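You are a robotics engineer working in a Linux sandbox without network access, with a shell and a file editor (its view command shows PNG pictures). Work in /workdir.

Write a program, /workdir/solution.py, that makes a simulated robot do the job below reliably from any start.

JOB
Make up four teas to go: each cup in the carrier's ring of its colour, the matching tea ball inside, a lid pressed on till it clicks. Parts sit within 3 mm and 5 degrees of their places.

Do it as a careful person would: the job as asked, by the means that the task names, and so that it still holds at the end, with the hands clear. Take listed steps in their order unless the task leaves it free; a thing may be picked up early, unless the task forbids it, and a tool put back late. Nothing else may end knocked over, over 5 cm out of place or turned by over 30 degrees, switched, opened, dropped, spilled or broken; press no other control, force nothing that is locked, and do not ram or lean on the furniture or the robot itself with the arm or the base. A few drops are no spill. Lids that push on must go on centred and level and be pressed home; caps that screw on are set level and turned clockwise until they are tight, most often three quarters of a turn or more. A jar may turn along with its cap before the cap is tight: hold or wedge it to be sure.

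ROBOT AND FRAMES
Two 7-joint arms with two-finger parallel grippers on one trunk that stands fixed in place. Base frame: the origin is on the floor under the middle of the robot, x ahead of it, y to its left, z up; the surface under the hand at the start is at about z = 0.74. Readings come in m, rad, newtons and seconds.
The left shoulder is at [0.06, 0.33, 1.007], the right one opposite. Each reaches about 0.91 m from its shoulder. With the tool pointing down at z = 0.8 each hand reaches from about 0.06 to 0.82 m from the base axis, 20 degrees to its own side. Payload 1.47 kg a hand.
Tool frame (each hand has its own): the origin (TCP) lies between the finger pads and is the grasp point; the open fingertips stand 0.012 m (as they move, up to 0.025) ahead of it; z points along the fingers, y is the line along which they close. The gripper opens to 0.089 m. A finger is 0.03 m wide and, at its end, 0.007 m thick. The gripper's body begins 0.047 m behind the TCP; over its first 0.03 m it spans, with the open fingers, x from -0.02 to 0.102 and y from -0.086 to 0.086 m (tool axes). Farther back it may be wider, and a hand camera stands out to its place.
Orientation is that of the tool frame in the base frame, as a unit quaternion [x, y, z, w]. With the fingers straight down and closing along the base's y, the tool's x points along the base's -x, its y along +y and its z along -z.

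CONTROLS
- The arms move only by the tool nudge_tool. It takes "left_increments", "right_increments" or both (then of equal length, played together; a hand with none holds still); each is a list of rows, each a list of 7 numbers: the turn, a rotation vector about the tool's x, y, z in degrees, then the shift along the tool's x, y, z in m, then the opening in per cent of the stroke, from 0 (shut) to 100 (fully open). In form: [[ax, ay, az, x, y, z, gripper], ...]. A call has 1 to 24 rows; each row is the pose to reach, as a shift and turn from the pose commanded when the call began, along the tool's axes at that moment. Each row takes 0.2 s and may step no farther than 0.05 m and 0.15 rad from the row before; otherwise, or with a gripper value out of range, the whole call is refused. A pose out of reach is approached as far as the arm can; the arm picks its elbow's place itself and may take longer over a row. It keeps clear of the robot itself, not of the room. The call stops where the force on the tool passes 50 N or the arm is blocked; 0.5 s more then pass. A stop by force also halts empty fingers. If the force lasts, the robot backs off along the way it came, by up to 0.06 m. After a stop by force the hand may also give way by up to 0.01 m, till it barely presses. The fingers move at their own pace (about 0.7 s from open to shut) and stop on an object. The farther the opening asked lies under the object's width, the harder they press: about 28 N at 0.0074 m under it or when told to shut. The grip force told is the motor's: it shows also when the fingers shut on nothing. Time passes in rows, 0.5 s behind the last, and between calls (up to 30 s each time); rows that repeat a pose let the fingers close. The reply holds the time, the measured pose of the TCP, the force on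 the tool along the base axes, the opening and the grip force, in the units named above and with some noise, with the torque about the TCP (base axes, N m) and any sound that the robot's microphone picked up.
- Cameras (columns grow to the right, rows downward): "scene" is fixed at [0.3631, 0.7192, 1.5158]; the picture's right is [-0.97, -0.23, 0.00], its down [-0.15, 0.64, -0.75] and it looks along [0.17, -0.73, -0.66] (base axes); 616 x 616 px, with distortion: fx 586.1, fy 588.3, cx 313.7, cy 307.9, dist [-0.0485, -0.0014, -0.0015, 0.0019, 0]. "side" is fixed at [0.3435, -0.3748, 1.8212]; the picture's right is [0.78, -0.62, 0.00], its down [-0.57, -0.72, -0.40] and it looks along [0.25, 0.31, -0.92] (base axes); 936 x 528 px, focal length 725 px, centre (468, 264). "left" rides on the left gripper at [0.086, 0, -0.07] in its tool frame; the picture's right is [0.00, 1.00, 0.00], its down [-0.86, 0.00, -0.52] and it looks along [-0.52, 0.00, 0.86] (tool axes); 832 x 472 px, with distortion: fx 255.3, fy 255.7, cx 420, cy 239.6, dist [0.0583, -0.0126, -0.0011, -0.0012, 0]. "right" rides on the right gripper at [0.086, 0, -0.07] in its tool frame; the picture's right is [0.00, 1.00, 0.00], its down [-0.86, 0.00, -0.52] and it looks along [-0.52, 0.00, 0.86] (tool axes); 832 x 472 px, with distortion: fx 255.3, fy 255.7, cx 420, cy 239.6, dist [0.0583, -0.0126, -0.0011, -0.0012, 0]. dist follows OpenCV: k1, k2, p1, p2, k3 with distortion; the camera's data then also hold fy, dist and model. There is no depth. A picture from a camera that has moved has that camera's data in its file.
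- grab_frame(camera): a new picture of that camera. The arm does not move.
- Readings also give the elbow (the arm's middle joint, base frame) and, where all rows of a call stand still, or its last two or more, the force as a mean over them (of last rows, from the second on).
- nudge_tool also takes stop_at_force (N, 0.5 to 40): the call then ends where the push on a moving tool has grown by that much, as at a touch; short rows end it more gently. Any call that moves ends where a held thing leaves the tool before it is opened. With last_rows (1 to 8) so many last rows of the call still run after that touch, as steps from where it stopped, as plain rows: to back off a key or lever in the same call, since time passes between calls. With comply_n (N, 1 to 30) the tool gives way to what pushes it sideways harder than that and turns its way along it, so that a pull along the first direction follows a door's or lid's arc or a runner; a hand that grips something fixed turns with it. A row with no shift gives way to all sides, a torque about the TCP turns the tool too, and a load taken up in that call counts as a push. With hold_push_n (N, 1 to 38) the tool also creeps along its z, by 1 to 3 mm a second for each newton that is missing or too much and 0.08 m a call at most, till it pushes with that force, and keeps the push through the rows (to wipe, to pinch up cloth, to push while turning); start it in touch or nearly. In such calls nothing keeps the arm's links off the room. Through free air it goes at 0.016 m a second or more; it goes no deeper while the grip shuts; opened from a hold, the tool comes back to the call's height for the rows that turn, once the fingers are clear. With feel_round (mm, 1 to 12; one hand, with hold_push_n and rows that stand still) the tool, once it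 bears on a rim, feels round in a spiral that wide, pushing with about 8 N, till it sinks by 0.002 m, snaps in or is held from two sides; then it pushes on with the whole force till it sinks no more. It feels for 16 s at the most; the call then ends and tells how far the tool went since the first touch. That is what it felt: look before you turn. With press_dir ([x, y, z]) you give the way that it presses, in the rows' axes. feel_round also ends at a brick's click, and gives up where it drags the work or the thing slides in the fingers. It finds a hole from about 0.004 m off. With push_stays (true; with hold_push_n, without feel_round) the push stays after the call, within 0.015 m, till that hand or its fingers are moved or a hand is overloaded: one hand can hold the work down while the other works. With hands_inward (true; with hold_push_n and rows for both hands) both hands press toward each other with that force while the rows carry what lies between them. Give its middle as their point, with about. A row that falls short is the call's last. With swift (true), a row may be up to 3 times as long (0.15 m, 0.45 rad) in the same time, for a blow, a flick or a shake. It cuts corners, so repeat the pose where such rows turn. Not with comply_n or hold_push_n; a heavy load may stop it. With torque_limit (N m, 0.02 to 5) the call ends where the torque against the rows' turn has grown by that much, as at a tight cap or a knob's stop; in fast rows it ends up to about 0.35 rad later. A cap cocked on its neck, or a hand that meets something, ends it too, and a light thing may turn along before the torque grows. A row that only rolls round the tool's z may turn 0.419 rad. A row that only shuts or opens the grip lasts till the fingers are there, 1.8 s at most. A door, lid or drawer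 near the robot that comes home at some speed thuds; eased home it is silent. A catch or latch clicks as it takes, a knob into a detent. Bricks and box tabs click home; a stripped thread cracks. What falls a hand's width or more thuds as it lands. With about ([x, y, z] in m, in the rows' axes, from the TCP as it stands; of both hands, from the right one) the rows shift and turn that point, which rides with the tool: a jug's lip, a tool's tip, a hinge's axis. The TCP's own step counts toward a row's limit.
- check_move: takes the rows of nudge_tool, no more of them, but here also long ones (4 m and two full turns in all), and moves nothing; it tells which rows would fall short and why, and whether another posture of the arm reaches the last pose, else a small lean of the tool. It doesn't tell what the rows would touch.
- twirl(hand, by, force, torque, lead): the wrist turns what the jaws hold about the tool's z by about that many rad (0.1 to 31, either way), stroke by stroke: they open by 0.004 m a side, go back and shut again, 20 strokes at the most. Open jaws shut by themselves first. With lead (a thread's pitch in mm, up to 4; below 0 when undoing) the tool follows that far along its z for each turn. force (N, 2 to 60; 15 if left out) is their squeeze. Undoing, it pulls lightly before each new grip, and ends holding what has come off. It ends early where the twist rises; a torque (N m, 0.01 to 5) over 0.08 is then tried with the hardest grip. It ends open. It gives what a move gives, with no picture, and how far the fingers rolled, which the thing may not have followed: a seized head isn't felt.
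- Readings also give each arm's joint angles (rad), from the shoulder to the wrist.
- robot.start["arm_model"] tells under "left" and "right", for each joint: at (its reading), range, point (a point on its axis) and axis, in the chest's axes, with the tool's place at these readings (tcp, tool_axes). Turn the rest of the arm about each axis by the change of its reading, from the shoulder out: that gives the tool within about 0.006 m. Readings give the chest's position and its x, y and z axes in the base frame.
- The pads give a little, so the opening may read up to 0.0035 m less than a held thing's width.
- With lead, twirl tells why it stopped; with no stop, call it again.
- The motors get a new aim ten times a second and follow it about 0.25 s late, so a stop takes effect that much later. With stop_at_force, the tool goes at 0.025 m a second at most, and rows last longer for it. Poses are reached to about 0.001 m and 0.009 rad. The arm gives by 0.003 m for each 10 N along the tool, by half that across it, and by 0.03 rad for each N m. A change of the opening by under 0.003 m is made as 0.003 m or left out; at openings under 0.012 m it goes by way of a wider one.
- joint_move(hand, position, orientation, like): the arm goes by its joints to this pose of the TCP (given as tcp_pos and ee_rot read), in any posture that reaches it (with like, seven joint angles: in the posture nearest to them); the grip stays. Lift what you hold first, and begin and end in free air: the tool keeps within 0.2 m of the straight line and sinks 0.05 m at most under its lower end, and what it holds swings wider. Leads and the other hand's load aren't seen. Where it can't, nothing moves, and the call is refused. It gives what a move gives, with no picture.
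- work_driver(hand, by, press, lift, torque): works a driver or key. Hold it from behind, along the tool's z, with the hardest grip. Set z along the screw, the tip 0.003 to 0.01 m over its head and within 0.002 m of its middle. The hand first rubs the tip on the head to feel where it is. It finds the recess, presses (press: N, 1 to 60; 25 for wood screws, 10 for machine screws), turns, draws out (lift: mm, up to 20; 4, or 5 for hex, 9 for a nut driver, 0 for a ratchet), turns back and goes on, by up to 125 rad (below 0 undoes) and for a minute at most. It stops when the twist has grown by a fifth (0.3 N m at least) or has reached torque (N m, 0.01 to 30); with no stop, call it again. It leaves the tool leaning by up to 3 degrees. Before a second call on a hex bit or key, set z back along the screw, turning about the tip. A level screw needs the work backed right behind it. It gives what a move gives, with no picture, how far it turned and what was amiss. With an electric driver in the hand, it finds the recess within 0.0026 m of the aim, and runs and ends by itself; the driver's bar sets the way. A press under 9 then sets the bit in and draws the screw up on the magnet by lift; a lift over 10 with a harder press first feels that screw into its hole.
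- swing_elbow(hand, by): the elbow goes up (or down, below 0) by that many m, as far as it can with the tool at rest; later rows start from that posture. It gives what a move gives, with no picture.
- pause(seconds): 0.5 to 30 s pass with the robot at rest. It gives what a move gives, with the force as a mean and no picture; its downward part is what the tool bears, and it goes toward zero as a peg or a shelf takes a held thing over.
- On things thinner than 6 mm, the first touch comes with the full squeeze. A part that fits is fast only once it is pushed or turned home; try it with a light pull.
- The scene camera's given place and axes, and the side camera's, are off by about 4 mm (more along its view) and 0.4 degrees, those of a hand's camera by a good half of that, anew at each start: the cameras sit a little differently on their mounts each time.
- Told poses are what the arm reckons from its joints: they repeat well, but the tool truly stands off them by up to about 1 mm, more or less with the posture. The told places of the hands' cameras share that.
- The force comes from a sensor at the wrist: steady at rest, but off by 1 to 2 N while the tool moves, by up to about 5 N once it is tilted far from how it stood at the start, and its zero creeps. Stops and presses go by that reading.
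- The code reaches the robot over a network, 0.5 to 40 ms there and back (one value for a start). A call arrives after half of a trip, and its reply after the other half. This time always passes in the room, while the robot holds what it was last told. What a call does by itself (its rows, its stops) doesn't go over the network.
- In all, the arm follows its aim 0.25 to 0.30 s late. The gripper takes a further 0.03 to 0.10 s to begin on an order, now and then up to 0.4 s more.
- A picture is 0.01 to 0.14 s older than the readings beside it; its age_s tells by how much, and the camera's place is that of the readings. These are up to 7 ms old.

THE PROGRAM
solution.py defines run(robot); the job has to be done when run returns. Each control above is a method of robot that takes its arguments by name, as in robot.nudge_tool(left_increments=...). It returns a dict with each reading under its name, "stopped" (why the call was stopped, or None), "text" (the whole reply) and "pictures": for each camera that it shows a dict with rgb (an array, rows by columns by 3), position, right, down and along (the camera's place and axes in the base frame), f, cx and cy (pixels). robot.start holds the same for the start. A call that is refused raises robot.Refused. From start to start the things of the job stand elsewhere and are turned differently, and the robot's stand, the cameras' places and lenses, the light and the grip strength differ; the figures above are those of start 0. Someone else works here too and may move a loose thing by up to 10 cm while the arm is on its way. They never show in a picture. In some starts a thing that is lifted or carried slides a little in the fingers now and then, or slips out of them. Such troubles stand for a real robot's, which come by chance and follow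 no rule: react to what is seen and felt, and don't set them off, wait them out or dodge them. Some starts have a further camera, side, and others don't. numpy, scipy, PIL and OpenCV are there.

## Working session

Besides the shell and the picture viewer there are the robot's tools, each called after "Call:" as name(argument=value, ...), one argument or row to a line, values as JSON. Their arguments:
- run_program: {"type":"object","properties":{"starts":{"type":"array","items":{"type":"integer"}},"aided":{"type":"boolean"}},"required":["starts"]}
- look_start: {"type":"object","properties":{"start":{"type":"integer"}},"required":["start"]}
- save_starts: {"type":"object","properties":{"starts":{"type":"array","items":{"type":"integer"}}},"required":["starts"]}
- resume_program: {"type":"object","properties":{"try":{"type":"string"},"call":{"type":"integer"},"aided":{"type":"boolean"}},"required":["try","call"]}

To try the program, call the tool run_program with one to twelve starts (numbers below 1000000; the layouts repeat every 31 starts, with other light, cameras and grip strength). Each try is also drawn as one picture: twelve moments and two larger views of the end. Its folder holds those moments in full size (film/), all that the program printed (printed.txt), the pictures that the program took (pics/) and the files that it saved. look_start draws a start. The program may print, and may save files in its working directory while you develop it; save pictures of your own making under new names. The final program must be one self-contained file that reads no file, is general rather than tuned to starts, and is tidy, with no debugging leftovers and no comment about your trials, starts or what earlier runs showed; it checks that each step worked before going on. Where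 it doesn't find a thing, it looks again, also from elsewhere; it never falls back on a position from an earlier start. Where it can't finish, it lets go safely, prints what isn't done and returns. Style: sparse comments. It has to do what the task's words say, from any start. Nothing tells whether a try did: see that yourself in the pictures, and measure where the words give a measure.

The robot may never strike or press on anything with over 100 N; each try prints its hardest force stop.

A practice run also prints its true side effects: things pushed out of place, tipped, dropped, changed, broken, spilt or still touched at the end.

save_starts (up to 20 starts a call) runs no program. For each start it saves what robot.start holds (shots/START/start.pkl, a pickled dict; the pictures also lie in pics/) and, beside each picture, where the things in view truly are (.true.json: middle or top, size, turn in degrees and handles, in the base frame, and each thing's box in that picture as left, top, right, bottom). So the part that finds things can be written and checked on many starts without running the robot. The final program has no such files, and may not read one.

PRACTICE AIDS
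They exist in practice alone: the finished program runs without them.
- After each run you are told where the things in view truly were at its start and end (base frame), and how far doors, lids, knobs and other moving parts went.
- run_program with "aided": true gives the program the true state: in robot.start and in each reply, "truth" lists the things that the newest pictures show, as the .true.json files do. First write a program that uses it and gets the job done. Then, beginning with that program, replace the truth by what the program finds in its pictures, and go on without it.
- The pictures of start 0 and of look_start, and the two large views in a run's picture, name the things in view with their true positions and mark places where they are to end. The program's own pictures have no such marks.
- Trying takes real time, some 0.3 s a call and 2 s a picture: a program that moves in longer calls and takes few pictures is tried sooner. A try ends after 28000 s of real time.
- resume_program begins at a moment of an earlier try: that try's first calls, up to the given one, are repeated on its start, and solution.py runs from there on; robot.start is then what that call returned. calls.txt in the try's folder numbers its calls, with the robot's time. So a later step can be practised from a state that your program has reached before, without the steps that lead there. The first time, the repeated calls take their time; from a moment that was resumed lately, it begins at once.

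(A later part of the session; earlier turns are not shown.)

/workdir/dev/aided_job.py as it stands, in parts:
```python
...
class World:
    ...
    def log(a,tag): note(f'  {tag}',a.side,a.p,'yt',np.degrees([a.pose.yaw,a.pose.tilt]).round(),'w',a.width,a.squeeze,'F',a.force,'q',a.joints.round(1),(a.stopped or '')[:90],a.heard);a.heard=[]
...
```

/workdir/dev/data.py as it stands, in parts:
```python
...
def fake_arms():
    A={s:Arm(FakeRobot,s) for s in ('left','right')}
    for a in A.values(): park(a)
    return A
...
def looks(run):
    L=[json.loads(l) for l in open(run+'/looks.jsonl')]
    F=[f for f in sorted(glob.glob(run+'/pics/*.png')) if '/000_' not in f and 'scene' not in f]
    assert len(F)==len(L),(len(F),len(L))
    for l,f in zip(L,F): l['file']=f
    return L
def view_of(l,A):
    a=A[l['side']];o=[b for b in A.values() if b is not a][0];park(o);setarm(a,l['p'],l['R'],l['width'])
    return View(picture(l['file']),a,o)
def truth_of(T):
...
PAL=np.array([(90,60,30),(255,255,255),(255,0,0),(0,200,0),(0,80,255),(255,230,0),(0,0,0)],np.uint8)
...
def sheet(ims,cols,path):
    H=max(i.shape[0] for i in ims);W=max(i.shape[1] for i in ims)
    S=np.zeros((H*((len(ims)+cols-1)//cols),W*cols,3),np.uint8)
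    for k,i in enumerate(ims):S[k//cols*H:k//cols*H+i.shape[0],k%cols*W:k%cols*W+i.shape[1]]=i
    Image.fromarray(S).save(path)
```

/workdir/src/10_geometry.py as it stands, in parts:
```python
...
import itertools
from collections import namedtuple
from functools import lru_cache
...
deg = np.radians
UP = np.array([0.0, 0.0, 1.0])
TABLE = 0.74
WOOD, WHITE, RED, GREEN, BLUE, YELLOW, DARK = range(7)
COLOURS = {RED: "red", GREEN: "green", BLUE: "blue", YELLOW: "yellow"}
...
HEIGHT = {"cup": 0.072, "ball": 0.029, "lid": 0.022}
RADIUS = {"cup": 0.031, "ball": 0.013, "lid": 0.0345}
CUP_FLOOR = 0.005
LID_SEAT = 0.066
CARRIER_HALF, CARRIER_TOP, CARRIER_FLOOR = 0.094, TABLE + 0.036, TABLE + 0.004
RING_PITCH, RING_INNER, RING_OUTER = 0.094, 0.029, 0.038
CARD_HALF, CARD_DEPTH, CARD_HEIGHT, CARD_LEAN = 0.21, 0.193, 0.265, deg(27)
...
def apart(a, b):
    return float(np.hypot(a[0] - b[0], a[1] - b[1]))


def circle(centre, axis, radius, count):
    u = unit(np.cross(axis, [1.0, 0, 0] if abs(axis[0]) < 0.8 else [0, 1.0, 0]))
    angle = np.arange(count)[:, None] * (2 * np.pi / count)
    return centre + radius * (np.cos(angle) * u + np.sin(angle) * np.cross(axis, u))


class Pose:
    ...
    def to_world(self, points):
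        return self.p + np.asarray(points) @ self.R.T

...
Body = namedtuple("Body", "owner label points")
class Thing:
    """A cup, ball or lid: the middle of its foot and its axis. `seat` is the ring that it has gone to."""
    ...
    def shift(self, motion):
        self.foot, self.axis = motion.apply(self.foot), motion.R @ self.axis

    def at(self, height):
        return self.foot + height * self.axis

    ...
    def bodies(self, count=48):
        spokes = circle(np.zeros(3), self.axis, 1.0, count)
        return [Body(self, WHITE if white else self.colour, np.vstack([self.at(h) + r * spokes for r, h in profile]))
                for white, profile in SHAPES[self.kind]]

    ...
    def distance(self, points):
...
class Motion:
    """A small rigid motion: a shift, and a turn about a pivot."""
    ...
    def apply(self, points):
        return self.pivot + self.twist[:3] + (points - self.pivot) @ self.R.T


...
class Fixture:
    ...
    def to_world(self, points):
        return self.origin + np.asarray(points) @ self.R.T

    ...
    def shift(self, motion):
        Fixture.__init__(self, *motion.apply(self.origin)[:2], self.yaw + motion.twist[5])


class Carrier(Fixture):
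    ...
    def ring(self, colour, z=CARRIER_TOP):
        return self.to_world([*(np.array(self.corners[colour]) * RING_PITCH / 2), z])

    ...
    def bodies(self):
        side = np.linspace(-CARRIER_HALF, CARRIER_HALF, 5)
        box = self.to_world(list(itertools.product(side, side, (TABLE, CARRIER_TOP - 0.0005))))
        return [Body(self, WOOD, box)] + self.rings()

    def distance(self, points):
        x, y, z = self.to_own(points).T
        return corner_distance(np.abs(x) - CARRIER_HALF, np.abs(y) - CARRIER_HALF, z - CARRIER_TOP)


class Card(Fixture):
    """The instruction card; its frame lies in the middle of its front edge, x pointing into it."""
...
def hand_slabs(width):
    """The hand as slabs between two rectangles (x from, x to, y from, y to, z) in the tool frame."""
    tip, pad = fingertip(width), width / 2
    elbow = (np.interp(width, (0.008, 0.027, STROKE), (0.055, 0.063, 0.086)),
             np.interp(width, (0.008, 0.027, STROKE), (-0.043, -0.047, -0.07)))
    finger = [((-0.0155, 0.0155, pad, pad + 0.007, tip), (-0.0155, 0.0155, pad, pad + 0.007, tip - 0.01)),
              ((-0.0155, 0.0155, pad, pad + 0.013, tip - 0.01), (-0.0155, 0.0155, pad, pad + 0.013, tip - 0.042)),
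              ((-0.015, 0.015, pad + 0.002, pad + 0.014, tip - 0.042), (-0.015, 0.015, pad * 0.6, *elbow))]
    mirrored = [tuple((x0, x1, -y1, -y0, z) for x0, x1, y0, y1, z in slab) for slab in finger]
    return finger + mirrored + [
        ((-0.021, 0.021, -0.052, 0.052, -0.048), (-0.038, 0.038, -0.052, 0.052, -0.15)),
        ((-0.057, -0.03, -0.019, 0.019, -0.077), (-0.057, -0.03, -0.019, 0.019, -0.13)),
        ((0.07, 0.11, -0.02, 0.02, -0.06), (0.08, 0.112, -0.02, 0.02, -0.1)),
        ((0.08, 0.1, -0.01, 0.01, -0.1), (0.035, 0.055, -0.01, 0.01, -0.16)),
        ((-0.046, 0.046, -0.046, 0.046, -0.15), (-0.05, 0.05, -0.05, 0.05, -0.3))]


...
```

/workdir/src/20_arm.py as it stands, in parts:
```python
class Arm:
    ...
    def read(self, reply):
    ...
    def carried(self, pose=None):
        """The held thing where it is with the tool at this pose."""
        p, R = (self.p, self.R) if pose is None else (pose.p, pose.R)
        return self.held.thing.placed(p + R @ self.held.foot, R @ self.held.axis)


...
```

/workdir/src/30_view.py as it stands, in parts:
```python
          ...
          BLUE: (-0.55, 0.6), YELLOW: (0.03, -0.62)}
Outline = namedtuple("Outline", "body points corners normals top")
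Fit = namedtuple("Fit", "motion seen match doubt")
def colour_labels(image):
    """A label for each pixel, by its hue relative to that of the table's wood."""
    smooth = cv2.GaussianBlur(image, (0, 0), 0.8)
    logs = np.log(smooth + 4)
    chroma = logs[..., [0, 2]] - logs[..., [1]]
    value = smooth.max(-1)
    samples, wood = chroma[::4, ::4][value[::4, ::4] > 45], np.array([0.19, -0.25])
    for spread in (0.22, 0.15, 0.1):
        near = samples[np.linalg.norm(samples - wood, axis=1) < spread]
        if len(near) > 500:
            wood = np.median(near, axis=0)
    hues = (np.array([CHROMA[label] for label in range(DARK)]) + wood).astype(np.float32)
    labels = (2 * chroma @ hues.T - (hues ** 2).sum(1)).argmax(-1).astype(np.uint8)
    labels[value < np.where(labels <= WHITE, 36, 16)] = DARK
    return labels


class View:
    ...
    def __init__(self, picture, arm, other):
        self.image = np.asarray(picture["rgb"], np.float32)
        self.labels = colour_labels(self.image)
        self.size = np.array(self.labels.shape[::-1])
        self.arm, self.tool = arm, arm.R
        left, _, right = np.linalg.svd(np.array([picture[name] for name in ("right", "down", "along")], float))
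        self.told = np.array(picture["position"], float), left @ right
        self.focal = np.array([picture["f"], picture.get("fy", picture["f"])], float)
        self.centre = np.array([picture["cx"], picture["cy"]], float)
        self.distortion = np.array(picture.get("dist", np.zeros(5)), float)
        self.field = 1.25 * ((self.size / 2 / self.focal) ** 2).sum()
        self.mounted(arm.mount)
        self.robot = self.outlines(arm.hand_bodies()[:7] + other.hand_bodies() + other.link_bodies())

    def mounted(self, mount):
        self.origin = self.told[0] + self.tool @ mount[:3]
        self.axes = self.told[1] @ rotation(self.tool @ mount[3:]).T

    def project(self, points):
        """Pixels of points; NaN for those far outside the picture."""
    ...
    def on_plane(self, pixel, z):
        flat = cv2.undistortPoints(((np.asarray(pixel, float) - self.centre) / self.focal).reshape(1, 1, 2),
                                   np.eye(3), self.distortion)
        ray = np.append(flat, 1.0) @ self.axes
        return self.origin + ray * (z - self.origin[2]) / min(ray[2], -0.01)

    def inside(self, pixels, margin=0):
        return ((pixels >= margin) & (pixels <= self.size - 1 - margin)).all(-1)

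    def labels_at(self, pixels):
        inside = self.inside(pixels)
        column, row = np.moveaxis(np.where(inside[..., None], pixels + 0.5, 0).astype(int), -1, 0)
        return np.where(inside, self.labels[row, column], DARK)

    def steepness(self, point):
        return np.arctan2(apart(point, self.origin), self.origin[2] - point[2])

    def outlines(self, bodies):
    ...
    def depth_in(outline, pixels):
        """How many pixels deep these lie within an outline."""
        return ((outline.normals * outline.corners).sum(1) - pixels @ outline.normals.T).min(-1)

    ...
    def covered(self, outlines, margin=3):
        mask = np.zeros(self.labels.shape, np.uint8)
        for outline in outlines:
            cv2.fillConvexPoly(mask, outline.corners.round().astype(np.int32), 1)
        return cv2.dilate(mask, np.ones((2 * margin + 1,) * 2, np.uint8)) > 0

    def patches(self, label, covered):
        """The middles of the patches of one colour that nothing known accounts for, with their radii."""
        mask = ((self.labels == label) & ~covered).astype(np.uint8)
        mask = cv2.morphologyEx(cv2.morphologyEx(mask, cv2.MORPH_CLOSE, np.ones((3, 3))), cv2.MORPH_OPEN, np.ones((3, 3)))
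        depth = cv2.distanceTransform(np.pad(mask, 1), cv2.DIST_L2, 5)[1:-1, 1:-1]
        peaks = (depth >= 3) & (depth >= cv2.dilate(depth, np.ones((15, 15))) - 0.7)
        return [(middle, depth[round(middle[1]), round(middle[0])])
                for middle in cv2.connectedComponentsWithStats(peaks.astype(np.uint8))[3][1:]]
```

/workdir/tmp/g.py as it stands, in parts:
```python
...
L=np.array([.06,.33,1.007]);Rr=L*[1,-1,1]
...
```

View /workdir/tmp/a.png

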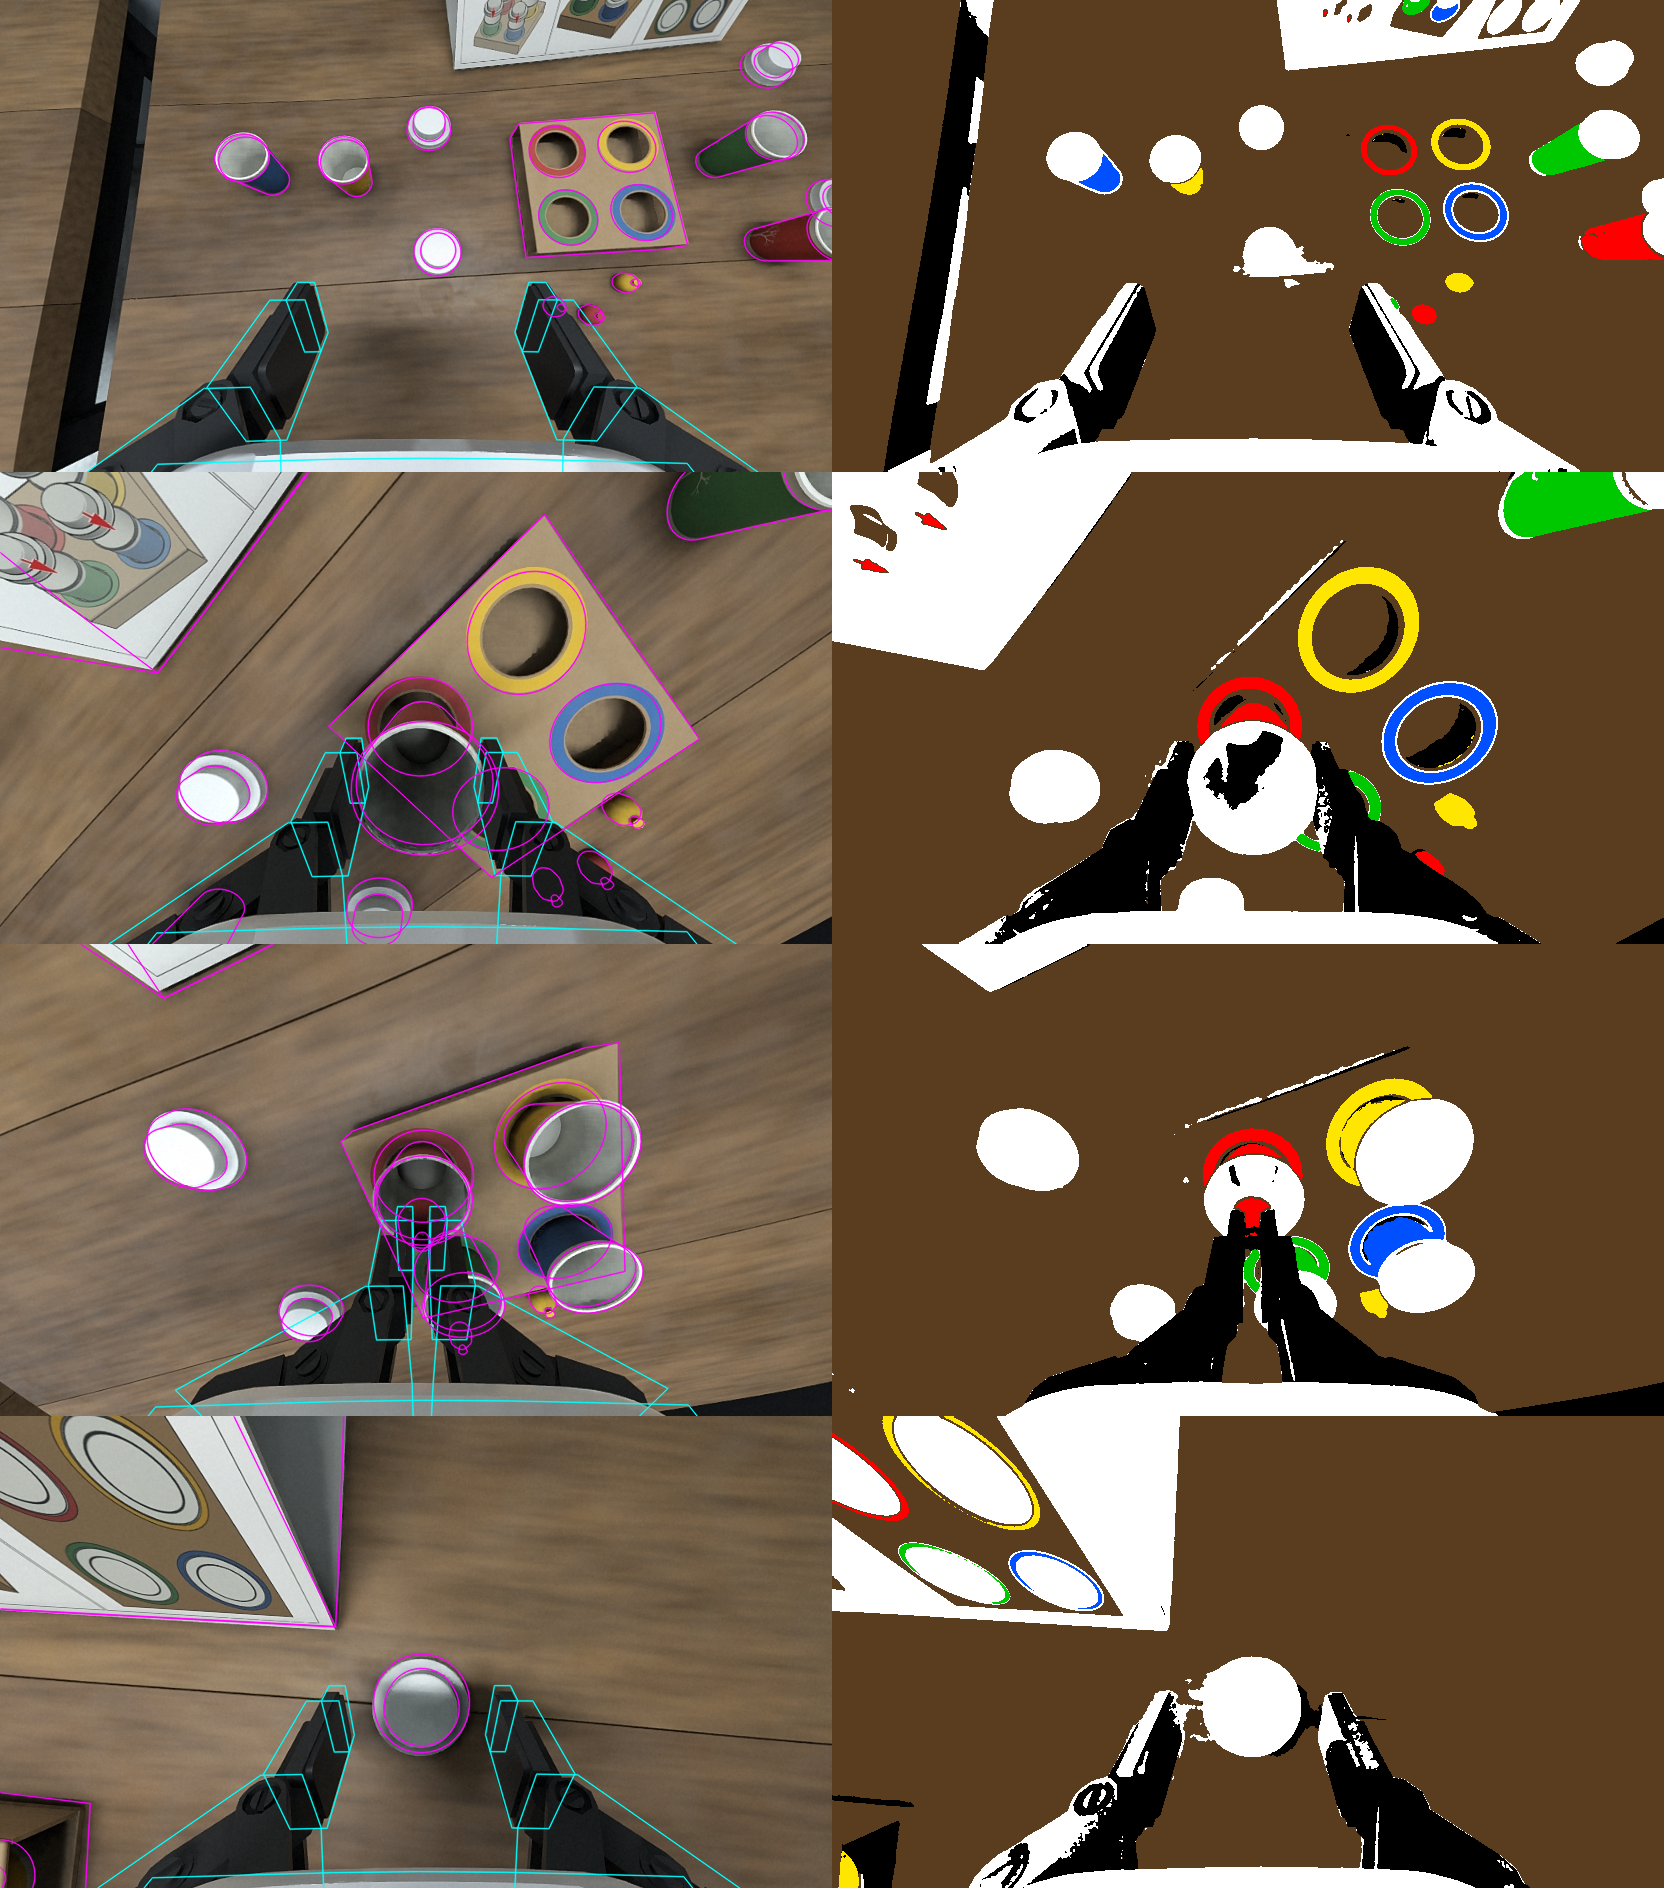

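```bash
cd /workdir && sed -i 's/((-0.021, 0.021, -0.052, 0.052, -0.048), /((-0.021, 0.035, -0.052, 0.052, -0.048), /' src/10_geometry.py && cat > tmp/t2.py <<'E'
import sys;sys.path.insert(0,'dev')
from data import *
A=fake_arms()
for run in sorted(glob.glob('runs/01[12]_start*')):
    if not os.path.exists(run+'/looks.jsonl') or os.path.getsize(run+'/looks.jsonl')==0: continue
    S={}
    for l in looks(run)[::2]:
        v=view_of(l,A);th,car,card=truth_of(l['truth'])
        sm=cv2.GaussianBlur(v.image,(0,0),0.8);lg=np.log(sm+4);ch=lg[...,[0,2]]-lg[...,[1]];val=sm.max(-1)
        wood=np.median(ch[(v.labels==WOOD)],0);w=(ch-wood)@np.array([-.21,.19])/(.21**2+.19**2)
        S.setdefault('woodref'+l['side'][0],[]).append(wood[None])
        outs=v.outlines([b for x in th for b in x.bodies()]);rob=v.covered(v.robot,6);allc=v.covered(outs+v.outlines([b for x in (car,card) if x for b in x.bodies()]),6)
        for o in outs:
            if o.body.label!=WHITE or v.steepness(o.body.owner.foot)>1.05: continue
            m=v.covered([o],0).astype(np.uint8);oth=v.covered([p for p in outs if p.body.owner is not o.body.owner],5)
            ins=(cv2.erode(m,np.ones((9,9)))>0)&~(cv2.erode(m,np.ones((15,15)))>0)&~rob&~oth&(val>36)
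            out=(cv2.dilate(m,np.ones((21,21)))>0)&~allc&~rob&(val>36)
            S.setdefault(o.body.owner.kind,[]).append(w[ins]);S.setdefault('wood',[]).append(w[out])
    print(run[5:],*[f"{k} {np.percentile(np.concatenate(x),[95,99,99.7] if k=='wood' else [0.5,3,50]).round(2)}" if 'ref' not in k else f"{k[-1]}{np.median(np.concatenate(x),0).round(2)}±{np.concatenate(x).std(0).max():.2f}" for k,x in sorted(S.items())])
E
python3 tmp/t2.py
```

```text
011_start34 cup [-0.44 -0.04  0.91] lid [-0.34  0.19  1.09] wood [0.31 0.51 0.88] l[ 0.2  -0.23]±0.03 r[ 0.22 -0.28]±0.02
012_start32 cup [-2.37 -0.87  0.95] lid [0.34 0.79 1.07] wood [0.33 0.56 0.78] l[ 0.19 -0.23]±0.02 r[ 0.15 -0.2 ]±0.01
012_start33 cup [-1.07  0.54  0.93] lid [-0.08  0.15  1.  ] wood [0.36 0.8  1.28] l[ 0.16 -0.22]±0.01 r[ 0.15 -0.22]±0.01
012_start35 cup [-0.07  0.51  0.92] lid [0.05 0.69 1.02] wood [0.36 0.5  1.35] l[ 0.22 -0.2 ]±0.01 r[ 0.16 -0.19]±0.00
012_start36 cup [-0.2   0.12  0.93] lid [0.46 0.82 1.07] wood [0.3  0.58 1.05] l[ 0.15 -0.23]±0.02 r[ 0.15 -0.26]±0.01
012_start37 cup [0.33 0.43 0.95] lid [0.74 0.89 1.06] wood [0.31 0.47 0.53] l[ 0.16 -0.22]±0.01 r[ 0.17 -0.23]±0.01
012_start38 cup [-1.16 -0.03  0.92] lid [-0.13  0.07  1.07] wood [0.37 0.83 0.99] l[ 0.17 -0.18]±0.02 r[ 0.23 -0.24]±0.01
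012_start39 cup [0.09 0.37 0.93] lid [0.38 0.79 1.05] wood [0.34 0.71 1.01] l[ 0.16 -0.2 ]±0.02 r[ 0.19 -0.23]±0.01
012_start40 cup [-2.33  0.03  0.95] lid [0.13 0.84 1.1 ] wood [0.81 1.06 1.09] l[ 0.16 -0.23]±0.02 r[ 0.17 -0.25]±0.01
```

```bash
cd /workdir && python3 - <<'E'
p='src/30_view.py';s=open(p).read()
s=s.replace('''    labels = (2 * chroma @ hues.T - (hues ** 2).sum(1)).argmax(-1).astype(np.uint8)
''','''    scores = 2 * chroma @ hues.T - (hues ** 2).sum(1)
    scores[..., WHITE] -= GLARE_MARGIN
    labels = scores.argmax(-1).astype(np.uint8)
''').replace('''Outline = namedtuple''','''GLARE_MARGIN = 0.02
CELL = 0.003
GRID = np.stack(np.meshgrid(np.arange(0.2, 1.2, CELL), np.arange(-0.8, 0.85, CELL), [0.0], indexing="ij"), -1)[:, :, 0]
Outline = namedtuple''')
s=s.replace('''        self.robot = self.outlines(''','''        self.found = set()
        self.robot = self.outlines(''')
s=s.replace('''    def patches(self''','''    def plan_view(self, z):
        """The labels laid out on the grid at this height; dark where the robot is in the way."""
        labels = np.where(self.covered(self.robot), DARK, self.labels).astype(np.uint8)
        pixels = np.nan_to_num(self.project(GRID + z * UP), nan=-9).astype(np.float32)
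        return cv2.remap(labels, pixels[..., 0], pixels[..., 1], cv2.INTER_NEAREST, borderValue=DARK)

    def showing(self, body, blockers, window=None):
        """How often each label occurs on the part of a body that is open to view."""
        counts = np.zeros(DARK + 1, int)
        for outline in self.outlines([body]):
            middle = outline.points.mean(0)
            points = np.vstack([middle + share * (outline.points - middle) for share in (0.4, 0.6, 0.8)])
            pixels = self.project(points)
            open_ = self.inside(pixels) if window is None else self.depth_in(window, pixels) > 1
            for blocker in blockers:
                open_ &= (self.depth_in(blocker, pixels) < -1) | (blocker.top < points[:, 2])
            counts += np.bincount(self.labels_at(pixels[open_]), minlength=DARK + 1)
        return counts

    def patches(self''')
open(p,'w').write(s)
E
cat > src/35_world.py <<'E'


STEEPEST = deg(64)
SLIDE = np.eye(6)[:2] * 0.01
SLIDE_AND_TURN = np.eye(6)[[0, 1, 5]] * [[0.01], [0.01], [0.2]]
ANY_WAY = np.diag([0.01] * 3 + [0.03] * 3)


def disc(outer, inner=0.0):
    reach = int(outer / CELL) + 1
    radius = CELL * np.hypot(*np.mgrid[-reach:reach + 1, -reach:reach + 1])
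    kernel = ((radius <= outer) & (radius >= inner)).astype(np.float32)
    return kernel / kernel.sum()


def peak_of(scores):
    index = np.unravel_index(scores.argmax(), scores.shape)
    return scores[index], GRID[index][0], GRID[index][1]


class World:
    """What is known of the things on the table."""

    def __init__(self):
        self.things, self.carrier, self.card = [], None, None
        self.bare = np.zeros(GRID.shape[:2], np.float32)
        self.card_edge = np.zeros(GRID.shape[:2], np.float32)

    def obstacles(self):
        return self.things + [fixture for fixture in (self.carrier, self.card) if fixture]

    def seated(self, kind, seat):
        return next((thing for thing in self.things if thing.kind == kind and thing.seat == seat), None)

    def loose(self, kind, seat):
        return [thing for thing in self.things if thing.kind == kind and thing.colour in (seat, WHITE) and not thing.seat]

    def place_of(self, thing, seat):
        """Where the foot of a part belongs."""
        cup = self.seated("cup", seat)
        if thing.kind == "cup" or not cup:
            return self.carrier.ring(seat, CARRIER_FLOOR)
        return cup.at(CUP_FLOOR if thing.kind == "ball" else LID_SEAT)

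    def free_spots(self, thing):
        spots = GRID[::10, ::10][self.bare[::10, ::10] > 0.9] + TABLE * UP
        spots = spots[(spots[:, 0] > 0.4) & (np.abs(spots[:, 1]) < 0.5)]
        gaps = [body.distance(spots + 0.01 * UP) for body in self.obstacles() if body is not thing]
        return spots[np.min(gaps, axis=0) > 0.06]

    @contextmanager
    def without(self, thing):
        self.things.remove(thing)
        try:
            yield
        finally:
            self.things.append(thing)

    def blockers(self, view, *but):
        return view.robot + view.outlines([body for owner in self.obstacles() if owner not in but
                                           for body in owner.bodies()])

    def map_table(self, view):
        """Notes where the table is bare and where the card's front edge stands on it."""
        labels = view.plan_view(TABLE)
        wood, white = (labels == WOOD).astype(np.float32), (labels == WHITE).astype(np.float32)
        self.bare = np.maximum(self.bare, cv2.filter2D(wood, -1, disc(0.045)))
        ahead, behind = np.roll(wood, 2, 0), np.roll(white, -2, 0)
        self.card_edge += ahead * behind - 0.3 * ahead * np.roll(wood, -2, 0) - 0.3 * np.roll(white, 2, 0) * behind

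    def find_card(self):
        evidence, best = np.clip(self.card_edge, -0.6, 1), (0.3,)
        reach = int(CARD_HALF / CELL)
        for yaw in deg(np.arange(-30, 30.1, 1.5)):
            line = np.zeros((2 * reach + 1,) * 2, np.float32)
            end = np.round(reach * np.array([np.cos(yaw), -np.sin(yaw)])).astype(int)
            cv2.line(line, (reach - end).tolist(), (reach + end).tolist(), 1.0)
            best = max(best, (*peak_of(cv2.filter2D(evidence, -1, line / line.sum())), yaw))
        self.card = Card(*best[1:]) if len(best) > 1 else None
        if self.card:
            self.things = [thing for thing in self.things if self.card.distance(thing.middle[None])[0] > 0.005]

    def find_carrier(self, view):
        """Searches the whole picture for the square of four rings."""
        labels = view.plan_view(CARRIER_TOP)
        rings = {colour: cv2.filter2D((labels == colour).astype(np.float32), -1, disc(RING_OUTER, RING_INNER))
                 for colour in COLOURS}
        layouts = [self.carrier.corners] if self.carrier else [
            dict(zip(COLOURS, corners)) for corners in itertools.permutations(itertools.product((1, -1), repeat=2))]
        best, guess = 0.9 if self.carrier else 2.2, None
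        for corners, turn in itertools.product(layouts, deg(np.arange(-45, 45, 6))):
            model = Carrier(0, 0, turn + (self.carrier.yaw if self.carrier else 0), corners)
            score, x, y = peak_of(sum(np.roll(rings[colour], -np.round(model.ring(colour)[:2] / CELL).astype(int), (0, 1))
                                      for colour in COLOURS))
            if score > best:
                best, guess = score, Carrier(x, y, model.yaw, corners)
        return guess

    def track_carrier(self, view):
        load = [thing for thing in self.things if thing.seat]
        blockers = self.blockers(view, self.carrier, *load)

        def fitted(carrier, motion):
            bodies = [body._replace(points=motion.apply(body.points)) for thing in load if thing.kind != "ball"
                      for body in thing.bodies() if body.label == WHITE]
            walls = view.outlines([body._replace(points=motion.apply(body.points)) for thing in load
                                   if thing.kind == "cup" for body in thing.bodies()[:1]])
            return view.fit(carrier.rings() + bodies, carrier.to_world(CARRIER_TOP * UP), SLIDE_AND_TURN,
                            blockers + walls, (14, 8, 4, 2))

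        def accept(motion):
            for body in (self.carrier, *load):
                body.shift(motion)

        if self.carrier:
            if view.steepness(self.carrier.to_world(CARRIER_TOP * UP)) > STEEPEST - deg(10):
                return
            fit = fitted(self.carrier, Motion(self.carrier.origin, np.zeros(6)))
            if fit.match > 0.55 and fit.doubt < 0.0004:
                accept(fit.motion)
                view.found.add(self.carrier)
            if fit.match > 0.55 or fit.seen < 0.5:
                return
        guess = self.find_carrier(view)
        if guess:
            old = self.carrier or guess
            jump = Motion(old.origin, np.r_[guess.origin - old.origin, 0, 0, guess.yaw - old.yaw])
            fit = fitted(guess, jump)
            if fit.match > 0.6 and fit.doubt < 0.0006:
                self.carrier = old
                accept(jump)
                accept(fit.motion)
                view.found.add(self.carrier)

    def calibrate(self, arm, views):
        """Finds how the hand's camera sits on its mount from views of the rings at several yaws."""
        rows, wanted = [np.eye(9)[:6] / np.repeat([0.003, 0.005], 3)[:, None]], [np.zeros(6)]
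        pivot = self.carrier.to_world(CARRIER_TOP * UP)
        for view in views:
            view.mounted(np.zeros(6))
            fit = view.fit(self.carrier.rings(), pivot, ANY_WAY, self.blockers(view, self.carrier), (14, 8, 4, 2, 2))
            if fit.match > 0.7 and fit.doubt < 0.0006:
                lever = np.cross(view.tool.T, pivot - view.origin).T
                block = np.block([[-view.tool, -lever], [np.zeros((3, 3)), -view.tool]])
                weights = 1 / np.repeat([0.0004, 0.003], 3)
                rows.append(weights[:, None] * np.hstack([block, np.eye(6)[:, [0, 1, 5]]]))
                wanted.append(weights * fit.motion.twist)
        solution, misfit = np.linalg.lstsq(np.vstack(rows), np.concatenate(wanted), rcond=None)[:2]
        self.dbg=(len(rows),misfit)
        if len(rows) < 4 or misfit.sum() > 60:
            return False
        arm.mount = solution[:6]
        return True

    def opening_of(self, view, ball):
        """For a ball within a cup: that cup, and the outline of the mouth through which it is seen."""
        for cup in self.things:
            if cup.kind == "cup" and cup.upright and apart(cup.foot, ball.foot) < 0.02 and ball.foot[2] < cup.at(0.04)[2]:
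                mouth = view.outlines([Body(cup, WHITE, circle(cup.at(HEIGHT["cup"]), cup.axis, 0.028, 32))])
                return cup, mouth[0] if mouth else None
        return None, None

    def locate(self, view, thing, *but, reaches=(9, 5, 2)):
        """Fits a resting part to the picture; also tells how much of it shows in its own colour."""
        cup, mouth = self.opening_of(view, thing) if thing.kind == "ball" else (None, None)
        if cup and not mouth:
            return Fit(None, 0.0, 0.0, 1.0), 0.5
        blockers = self.blockers(view, thing, *but, *((cup, self.carrier) if cup else ()))
        bodies = thing.bodies()
        fit = view.fit(bodies[1:] if thing.kind == "cup" and thing.seat else bodies, thing.middle,
                       SLIDE if abs(thing.axis[2]) > 0.9 else SLIDE_AND_TURN, blockers, reaches, mouth)
        main = bodies[thing.kind == "cup" and thing.upright]
        counts = view.showing(main._replace(points=fit.motion.apply(main.points)), blockers, mouth)
        return fit, (counts[main.label] + 3) / (counts[:DARK].sum() + 6)

    def track(self, view, thing):
        """Follows a part; returns False if it ought to show in this picture and does not."""
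        if view.steepness(thing.middle) > STEEPEST:
            return True
        fit, filled = self.locate(view, thing)
        if fit.seen < 0.3:
            return True
        if fit.match < 0.5 or filled < 0.6:
            if filled < 0.25:
                self.things.remove(thing)
            return False
        doubt = fit.doubt + 0.003 * np.linalg.norm(thing.middle - view.origin) * np.tan(view.steepness(thing.middle))
        if doubt < max(1.2 * thing.doubt, 0.0008) or np.linalg.norm(fit.motion.twist[:2]) > 0.002 + 3 * doubt:
            thing.shift(fit.motion)
            thing.doubt = doubt
            view.found.add(thing)
        thing.sightings += 1
        return True

    def guesses(self, view, label, pixel):
        """The parts that a patch of colour could belong to."""
        def standing(kind, colour, height):
            return Thing(kind, colour, view.on_plane(pixel, TABLE + height) - height * UP)

        if label != WHITE:
            return [standing("ball", label, 0.011)]
        cup = standing("cup", WHITE, 0.07)
        wall, rim = cup.bodies()
        counts = view.showing(wall, view.robot + view.outlines([rim]))
        cup.colour = max(COLOURS, key=lambda colour: counts[colour])
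        return [standing("lid", WHITE, 0.011)] + [cup] * (counts[cup.colour] > max(5, 0.4 * counts.sum()))

    def discover(self, view, strays):
        """Looks for parts in what the known things leave unexplained; `strays` were not where they had been."""
        for label in (WHITE, *COLOURS):
            blockers = self.blockers(view, *strays)
            for pixel, radius in view.patches(label, view.covered([b for b in blockers if b.body.label != WOOD])):
                point = view.on_plane(pixel, TABLE + 0.01)
                size = radius * np.linalg.norm(point - view.origin) / view.focal[0]
                if view.steepness(point) > STEEPEST or not (0.012 if label == WHITE else 0.005) < size < 0.08:
                    continue
                best, found = 0.7, None
                for guess in self.guesses(view, label, pixel):
                    fit, filled = self.locate(view, guess, *strays, reaches=(12, 8, 4, 2))
                    if fit.seen > 0.55 and filled > 0.75 and fit.match > best:
                        guess.shift(fit.motion)
                        best, found = fit.match, guess
                if found:
                    self.admit(view, found, strays)

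    def admit(self, view, found, strays):
        if any(body.distance(found.middle[None])[0] < 0.6 * RADIUS[found.kind]
               for body in self.obstacles() if body not in strays):
            return
        same = [thing for thing in strays if (thing.kind, thing.colour) == (found.kind, found.colour)
                and apart(thing.foot, found.foot) < 0.15]
        if same:
            thing = min(same, key=lambda thing: apart(thing.foot, found.foot))
            strays.remove(thing)
            thing.foot, thing.axis, thing.seat, thing.doubt = found.foot, found.axis, None, 1.0
            found = thing
        if found not in self.things:
            self.things.append(found)
        self.track(view, found)

    def gauge(self, view):
        """Measures how the held part sits in the fingers."""
        arm = view.arm
        thing, now = arm.held.thing, arm.carried()
        thing.foot, thing.axis = now.foot, now.axis
        freedoms = np.zeros((5, 6))
        freedoms[:3, :3] = 0.0015 * arm.R.T
        freedoms[3:, 3:] = deg(2) * circle(np.zeros(3), thing.axis, 1.0, 4)[:2]
        fit = view.fit(thing.bodies(), thing.at(0.85 * HEIGHT[thing.kind]), freedoms, self.blockers(view, thing), (10, 6, 3, 2))
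        self.dbg=fit
        if fit.match > 0.5:
            thing.shift(fit.motion)
            arm.held = arm.held._replace(foot=(thing.foot - arm.p) @ arm.R, axis=thing.axis @ arm.R)
            view.found.add(thing)

    def observe(self, view):
        held = view.arm.held and view.arm.held.thing
        if held:
            self.gauge(view)
        self.track_carrier(view)
        strays = [thing for thing in list(self.things) if thing is not held and not self.track(view, thing)]
        self.discover(view, strays)
E
sed -i 's/^from collections import namedtuple/from collections import namedtuple\nfrom contextlib import contextmanager/; /^from scipy.optimize/d' src/10_geometry.py
cat > dev/survey_eval.py <<'E'
import sys;sys.path.insert(0,'dev')
from data import *
import time
def survey(run,verbose=False):
    A=fake_arms();L=looks(run);W=World();cal={'left':[],'right':[]};T={}
    t0=time.time()
    for l in L[:10]:
        v=view_of(l,A);W.map_table(v)
        if l['tag']=='wide':W.find_card()
        W.observe(v)
        if l['tag']=='calib':
            cal[l['side']].append(v)
            if len(cal[l['side']])==3:
                ok=W.calibrate(A[l['side']],cal[l['side']]);m=A[l['side']].mount
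                if verbose:print('  cal',ok,W.dbg,(m[:3]*1000).round(1),np.degrees(m[3:]).round(2))
    W.find_card()
    return A,L,W,time.time()-t0
if __name__=='__main__':
  for run in sys.argv[1:]:
    print(run);A,L,W,dt=survey(run,True)
    T={}
    for l in L[:10]:
        for t in l['truth']:T[(t['name'],tuple(t['centre']))]=t
    th,car,card=truth_of(T.values())
    out=[];left=list(W.things)
    for x in th:
        c=[y for y in left if y.kind==x.kind and y.colour==x.colour and apart(x.foot,y.foot)<0.02]
        if c: left.remove(c[0]);out.append(f'{x.kind[0]}{apart(x.foot,c[0].foot)*1000:.1f}')
        else: out.append(f'MISS {x} {x.foot[:2]}')
    print('  ',' '.join(out),'EXTRA',[(str(y),y.foot[:2].round(2),y.sightings) for y in left])
    print('   carrier',((W.carrier.origin-car.origin)*1000).round(1)[:2],round(np.degrees(W.carrier.yaw),2),'card',W.card and (W.card.origin[:2].round(3),round(np.degrees(W.card.yaw),1)),card and (card.origin[:2].round(3),round(np.degrees(card.yaw))),f'{dt:.1f}s')
E
rm -rf runs/011_start37; python3 dev/survey_eval.py runs/011_start34 runs/012_start*
```

```text
runs/011_start34Traceback (most recent call last):
  File "/workdir/dev/survey_eval.py", line 20, in <module>
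    print(run);A,L,W,dt=survey(run,True)
                        ~~~~~~^^^^^^^^^^
  File "/workdir/dev/survey_eval.py", line 10, in survey
    W.observe(v)
    ~~~~~~~~~^^^
  File "<string>", line 885, in observe
  File "<string>", line 841, in discover
  File "<string>", line 829, in guesses
TypeError: can't multiply sequence by non-int of type 'numpy.bool'
```

```bash
cd /workdir && sed -i 's/ + \[cup\] \* (counts\[cup.colour\] > max(5, 0.4 \* counts.sum()))/ + ([cup] if counts[cup.colour] > max(5, 0.4 * counts.sum()) else [])/' src/35_world.py && python3 dev/survey_eval.py runs/011_start34 runs/012_start*
```

```text
runs/011_start34Traceback (most recent call last):
  File "/workdir/dev/survey_eval.py", line 20, in <module>
    print(run);A,L,W,dt=survey(run,True)
                        ~~~~~~^^^^^^^^^^
  File "/workdir/dev/survey_eval.py", line 10, in survey
    W.observe(v)
    ~~~~~~~~~^^^
  File "<string>", line 885, in observe
  File "<string>", line 842, in discover
  File "<string>", line 795, in locate
TypeError: list indices must be integers or slices, not numpy.bool
```

```bash
cd /workdir && sed -i 's/main = bodies\[thing.kind == "cup" and thing.upright\]/main = bodies[1 if thing.kind == "cup" and thing.upright else 0]/' src/35_world.py && python3 dev/survey_eval.py runs/011_start34 runs/012_start*
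```

```text
runs/011_start34
  cal True (4, array([6.96724219])) [ 3.5 -1.3 -1.4] [-0.18 -0.14  0.01]
  cal True (4, array([6.18152561])) [-0.2  0.1  5. ] [ 0.13 -0.12 -0.  ]
   c0.6 b1.0 c5.2 MISS yellow ball [ 0.903 -0.182] c1.3 b3.0 MISS blue cup [0.45  0.393] b0.7 l2.1 l1.6 l2.2 l0.9 EXTRA []
   carrier [-0.3  0.1] 0.2 card (array([0.749, 0.073]), np.float64(3.0)) (array([0.752, 0.075]), 4) 3.2s
runs/012_start32Traceback (most recent call last):
  File "/workdir/dev/survey_eval.py", line 20, in <module>
    print(run);A,L,W,dt=survey(run,True)
                        ~~~~~~^^^^^^^^^^
  File "/workdir/dev/survey_eval.py", line 14, in survey
    ok=W.calibrate(A[l['side']],cal[l['side']]);m=A[l['side']].mount
  File "<string>", line 761, in calibrate
AttributeError: 'NoneType' object has no attribute 'to_world'
```

```bash
cd /workdir && cat > tmp/t3.py <<'E'
import sys;sys.path.insert(0,'dev')
from data import *
A=fake_arms();L=looks('runs/012_start32');ims=[]
for l in L[2:6]:
    v=view_of(l,A);W=World();g=W.find_carrier(v)
    labels=v.plan_view(CARRIER_TOP)
    print(g and (g.origin,g.yaw,g.corners),[round(float(cv2.filter2D((labels == c).astype(np.float32), -1, disc(RING_OUTER, RING_INNER)).max()),2) for c in COLOURS])
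    if g: print(v.fit(g.rings(),g.to_world(CARRIER_TOP*UP),SLIDE_AND_TURN,v.robot,(14,8,4,2))[1:])
    ims+=[v.image.astype(np.uint8),PAL[v.labels]]
sheet(ims[:4],2,'tmp/a.png')
E
python3 tmp/t3.py
```

```text
(array([0.653, 0.001, 0.   ]), np.float64(0.05235987755982989), {2: (1, 1), 3: (-1, 1), 4: (-1, -1), 5: (1, -1)}) [0.86, 0.89, 0.78, 0.92]
(np.float64(1.0), np.float64(0.5836177474402731), 0.0002323075729489832)
(array([ 0.65 , -0.002,  0.   ]), np.float64(-0.05235987755982989), {2: (1, 1), 3: (-1, 1), 4: (-1, -1), 5: (1, -1)}) [0.7, 0.88, 0.81, 0.92]
(np.float64(1.0), np.float64(0.24766355140186916), 0.00017494499445403633)
(array([0.653, 0.001, 0.   ]), np.float64(-0.05235987755982989), {2: (1, 1), 3: (-1, 1), 4: (-1, -1), 5: (1, -1)}) [0.82, 0.87, 0.86, 0.92]
(np.float64(1.0), np.float64(0.24285714285714285), 0.00018770657840236655)
(array([0.656, 0.001, 0.   ]), np.float64(-0.05235987755982989), {2: (1, 1), 3: (-1, 1), 4: (-1, -1), 5: (1, -1)}) [0.82, 0.88, 0.85, 0.9]
(np.float64(1.0), np.float64(0.23777777777777778), 0.0001719888309540587)
```

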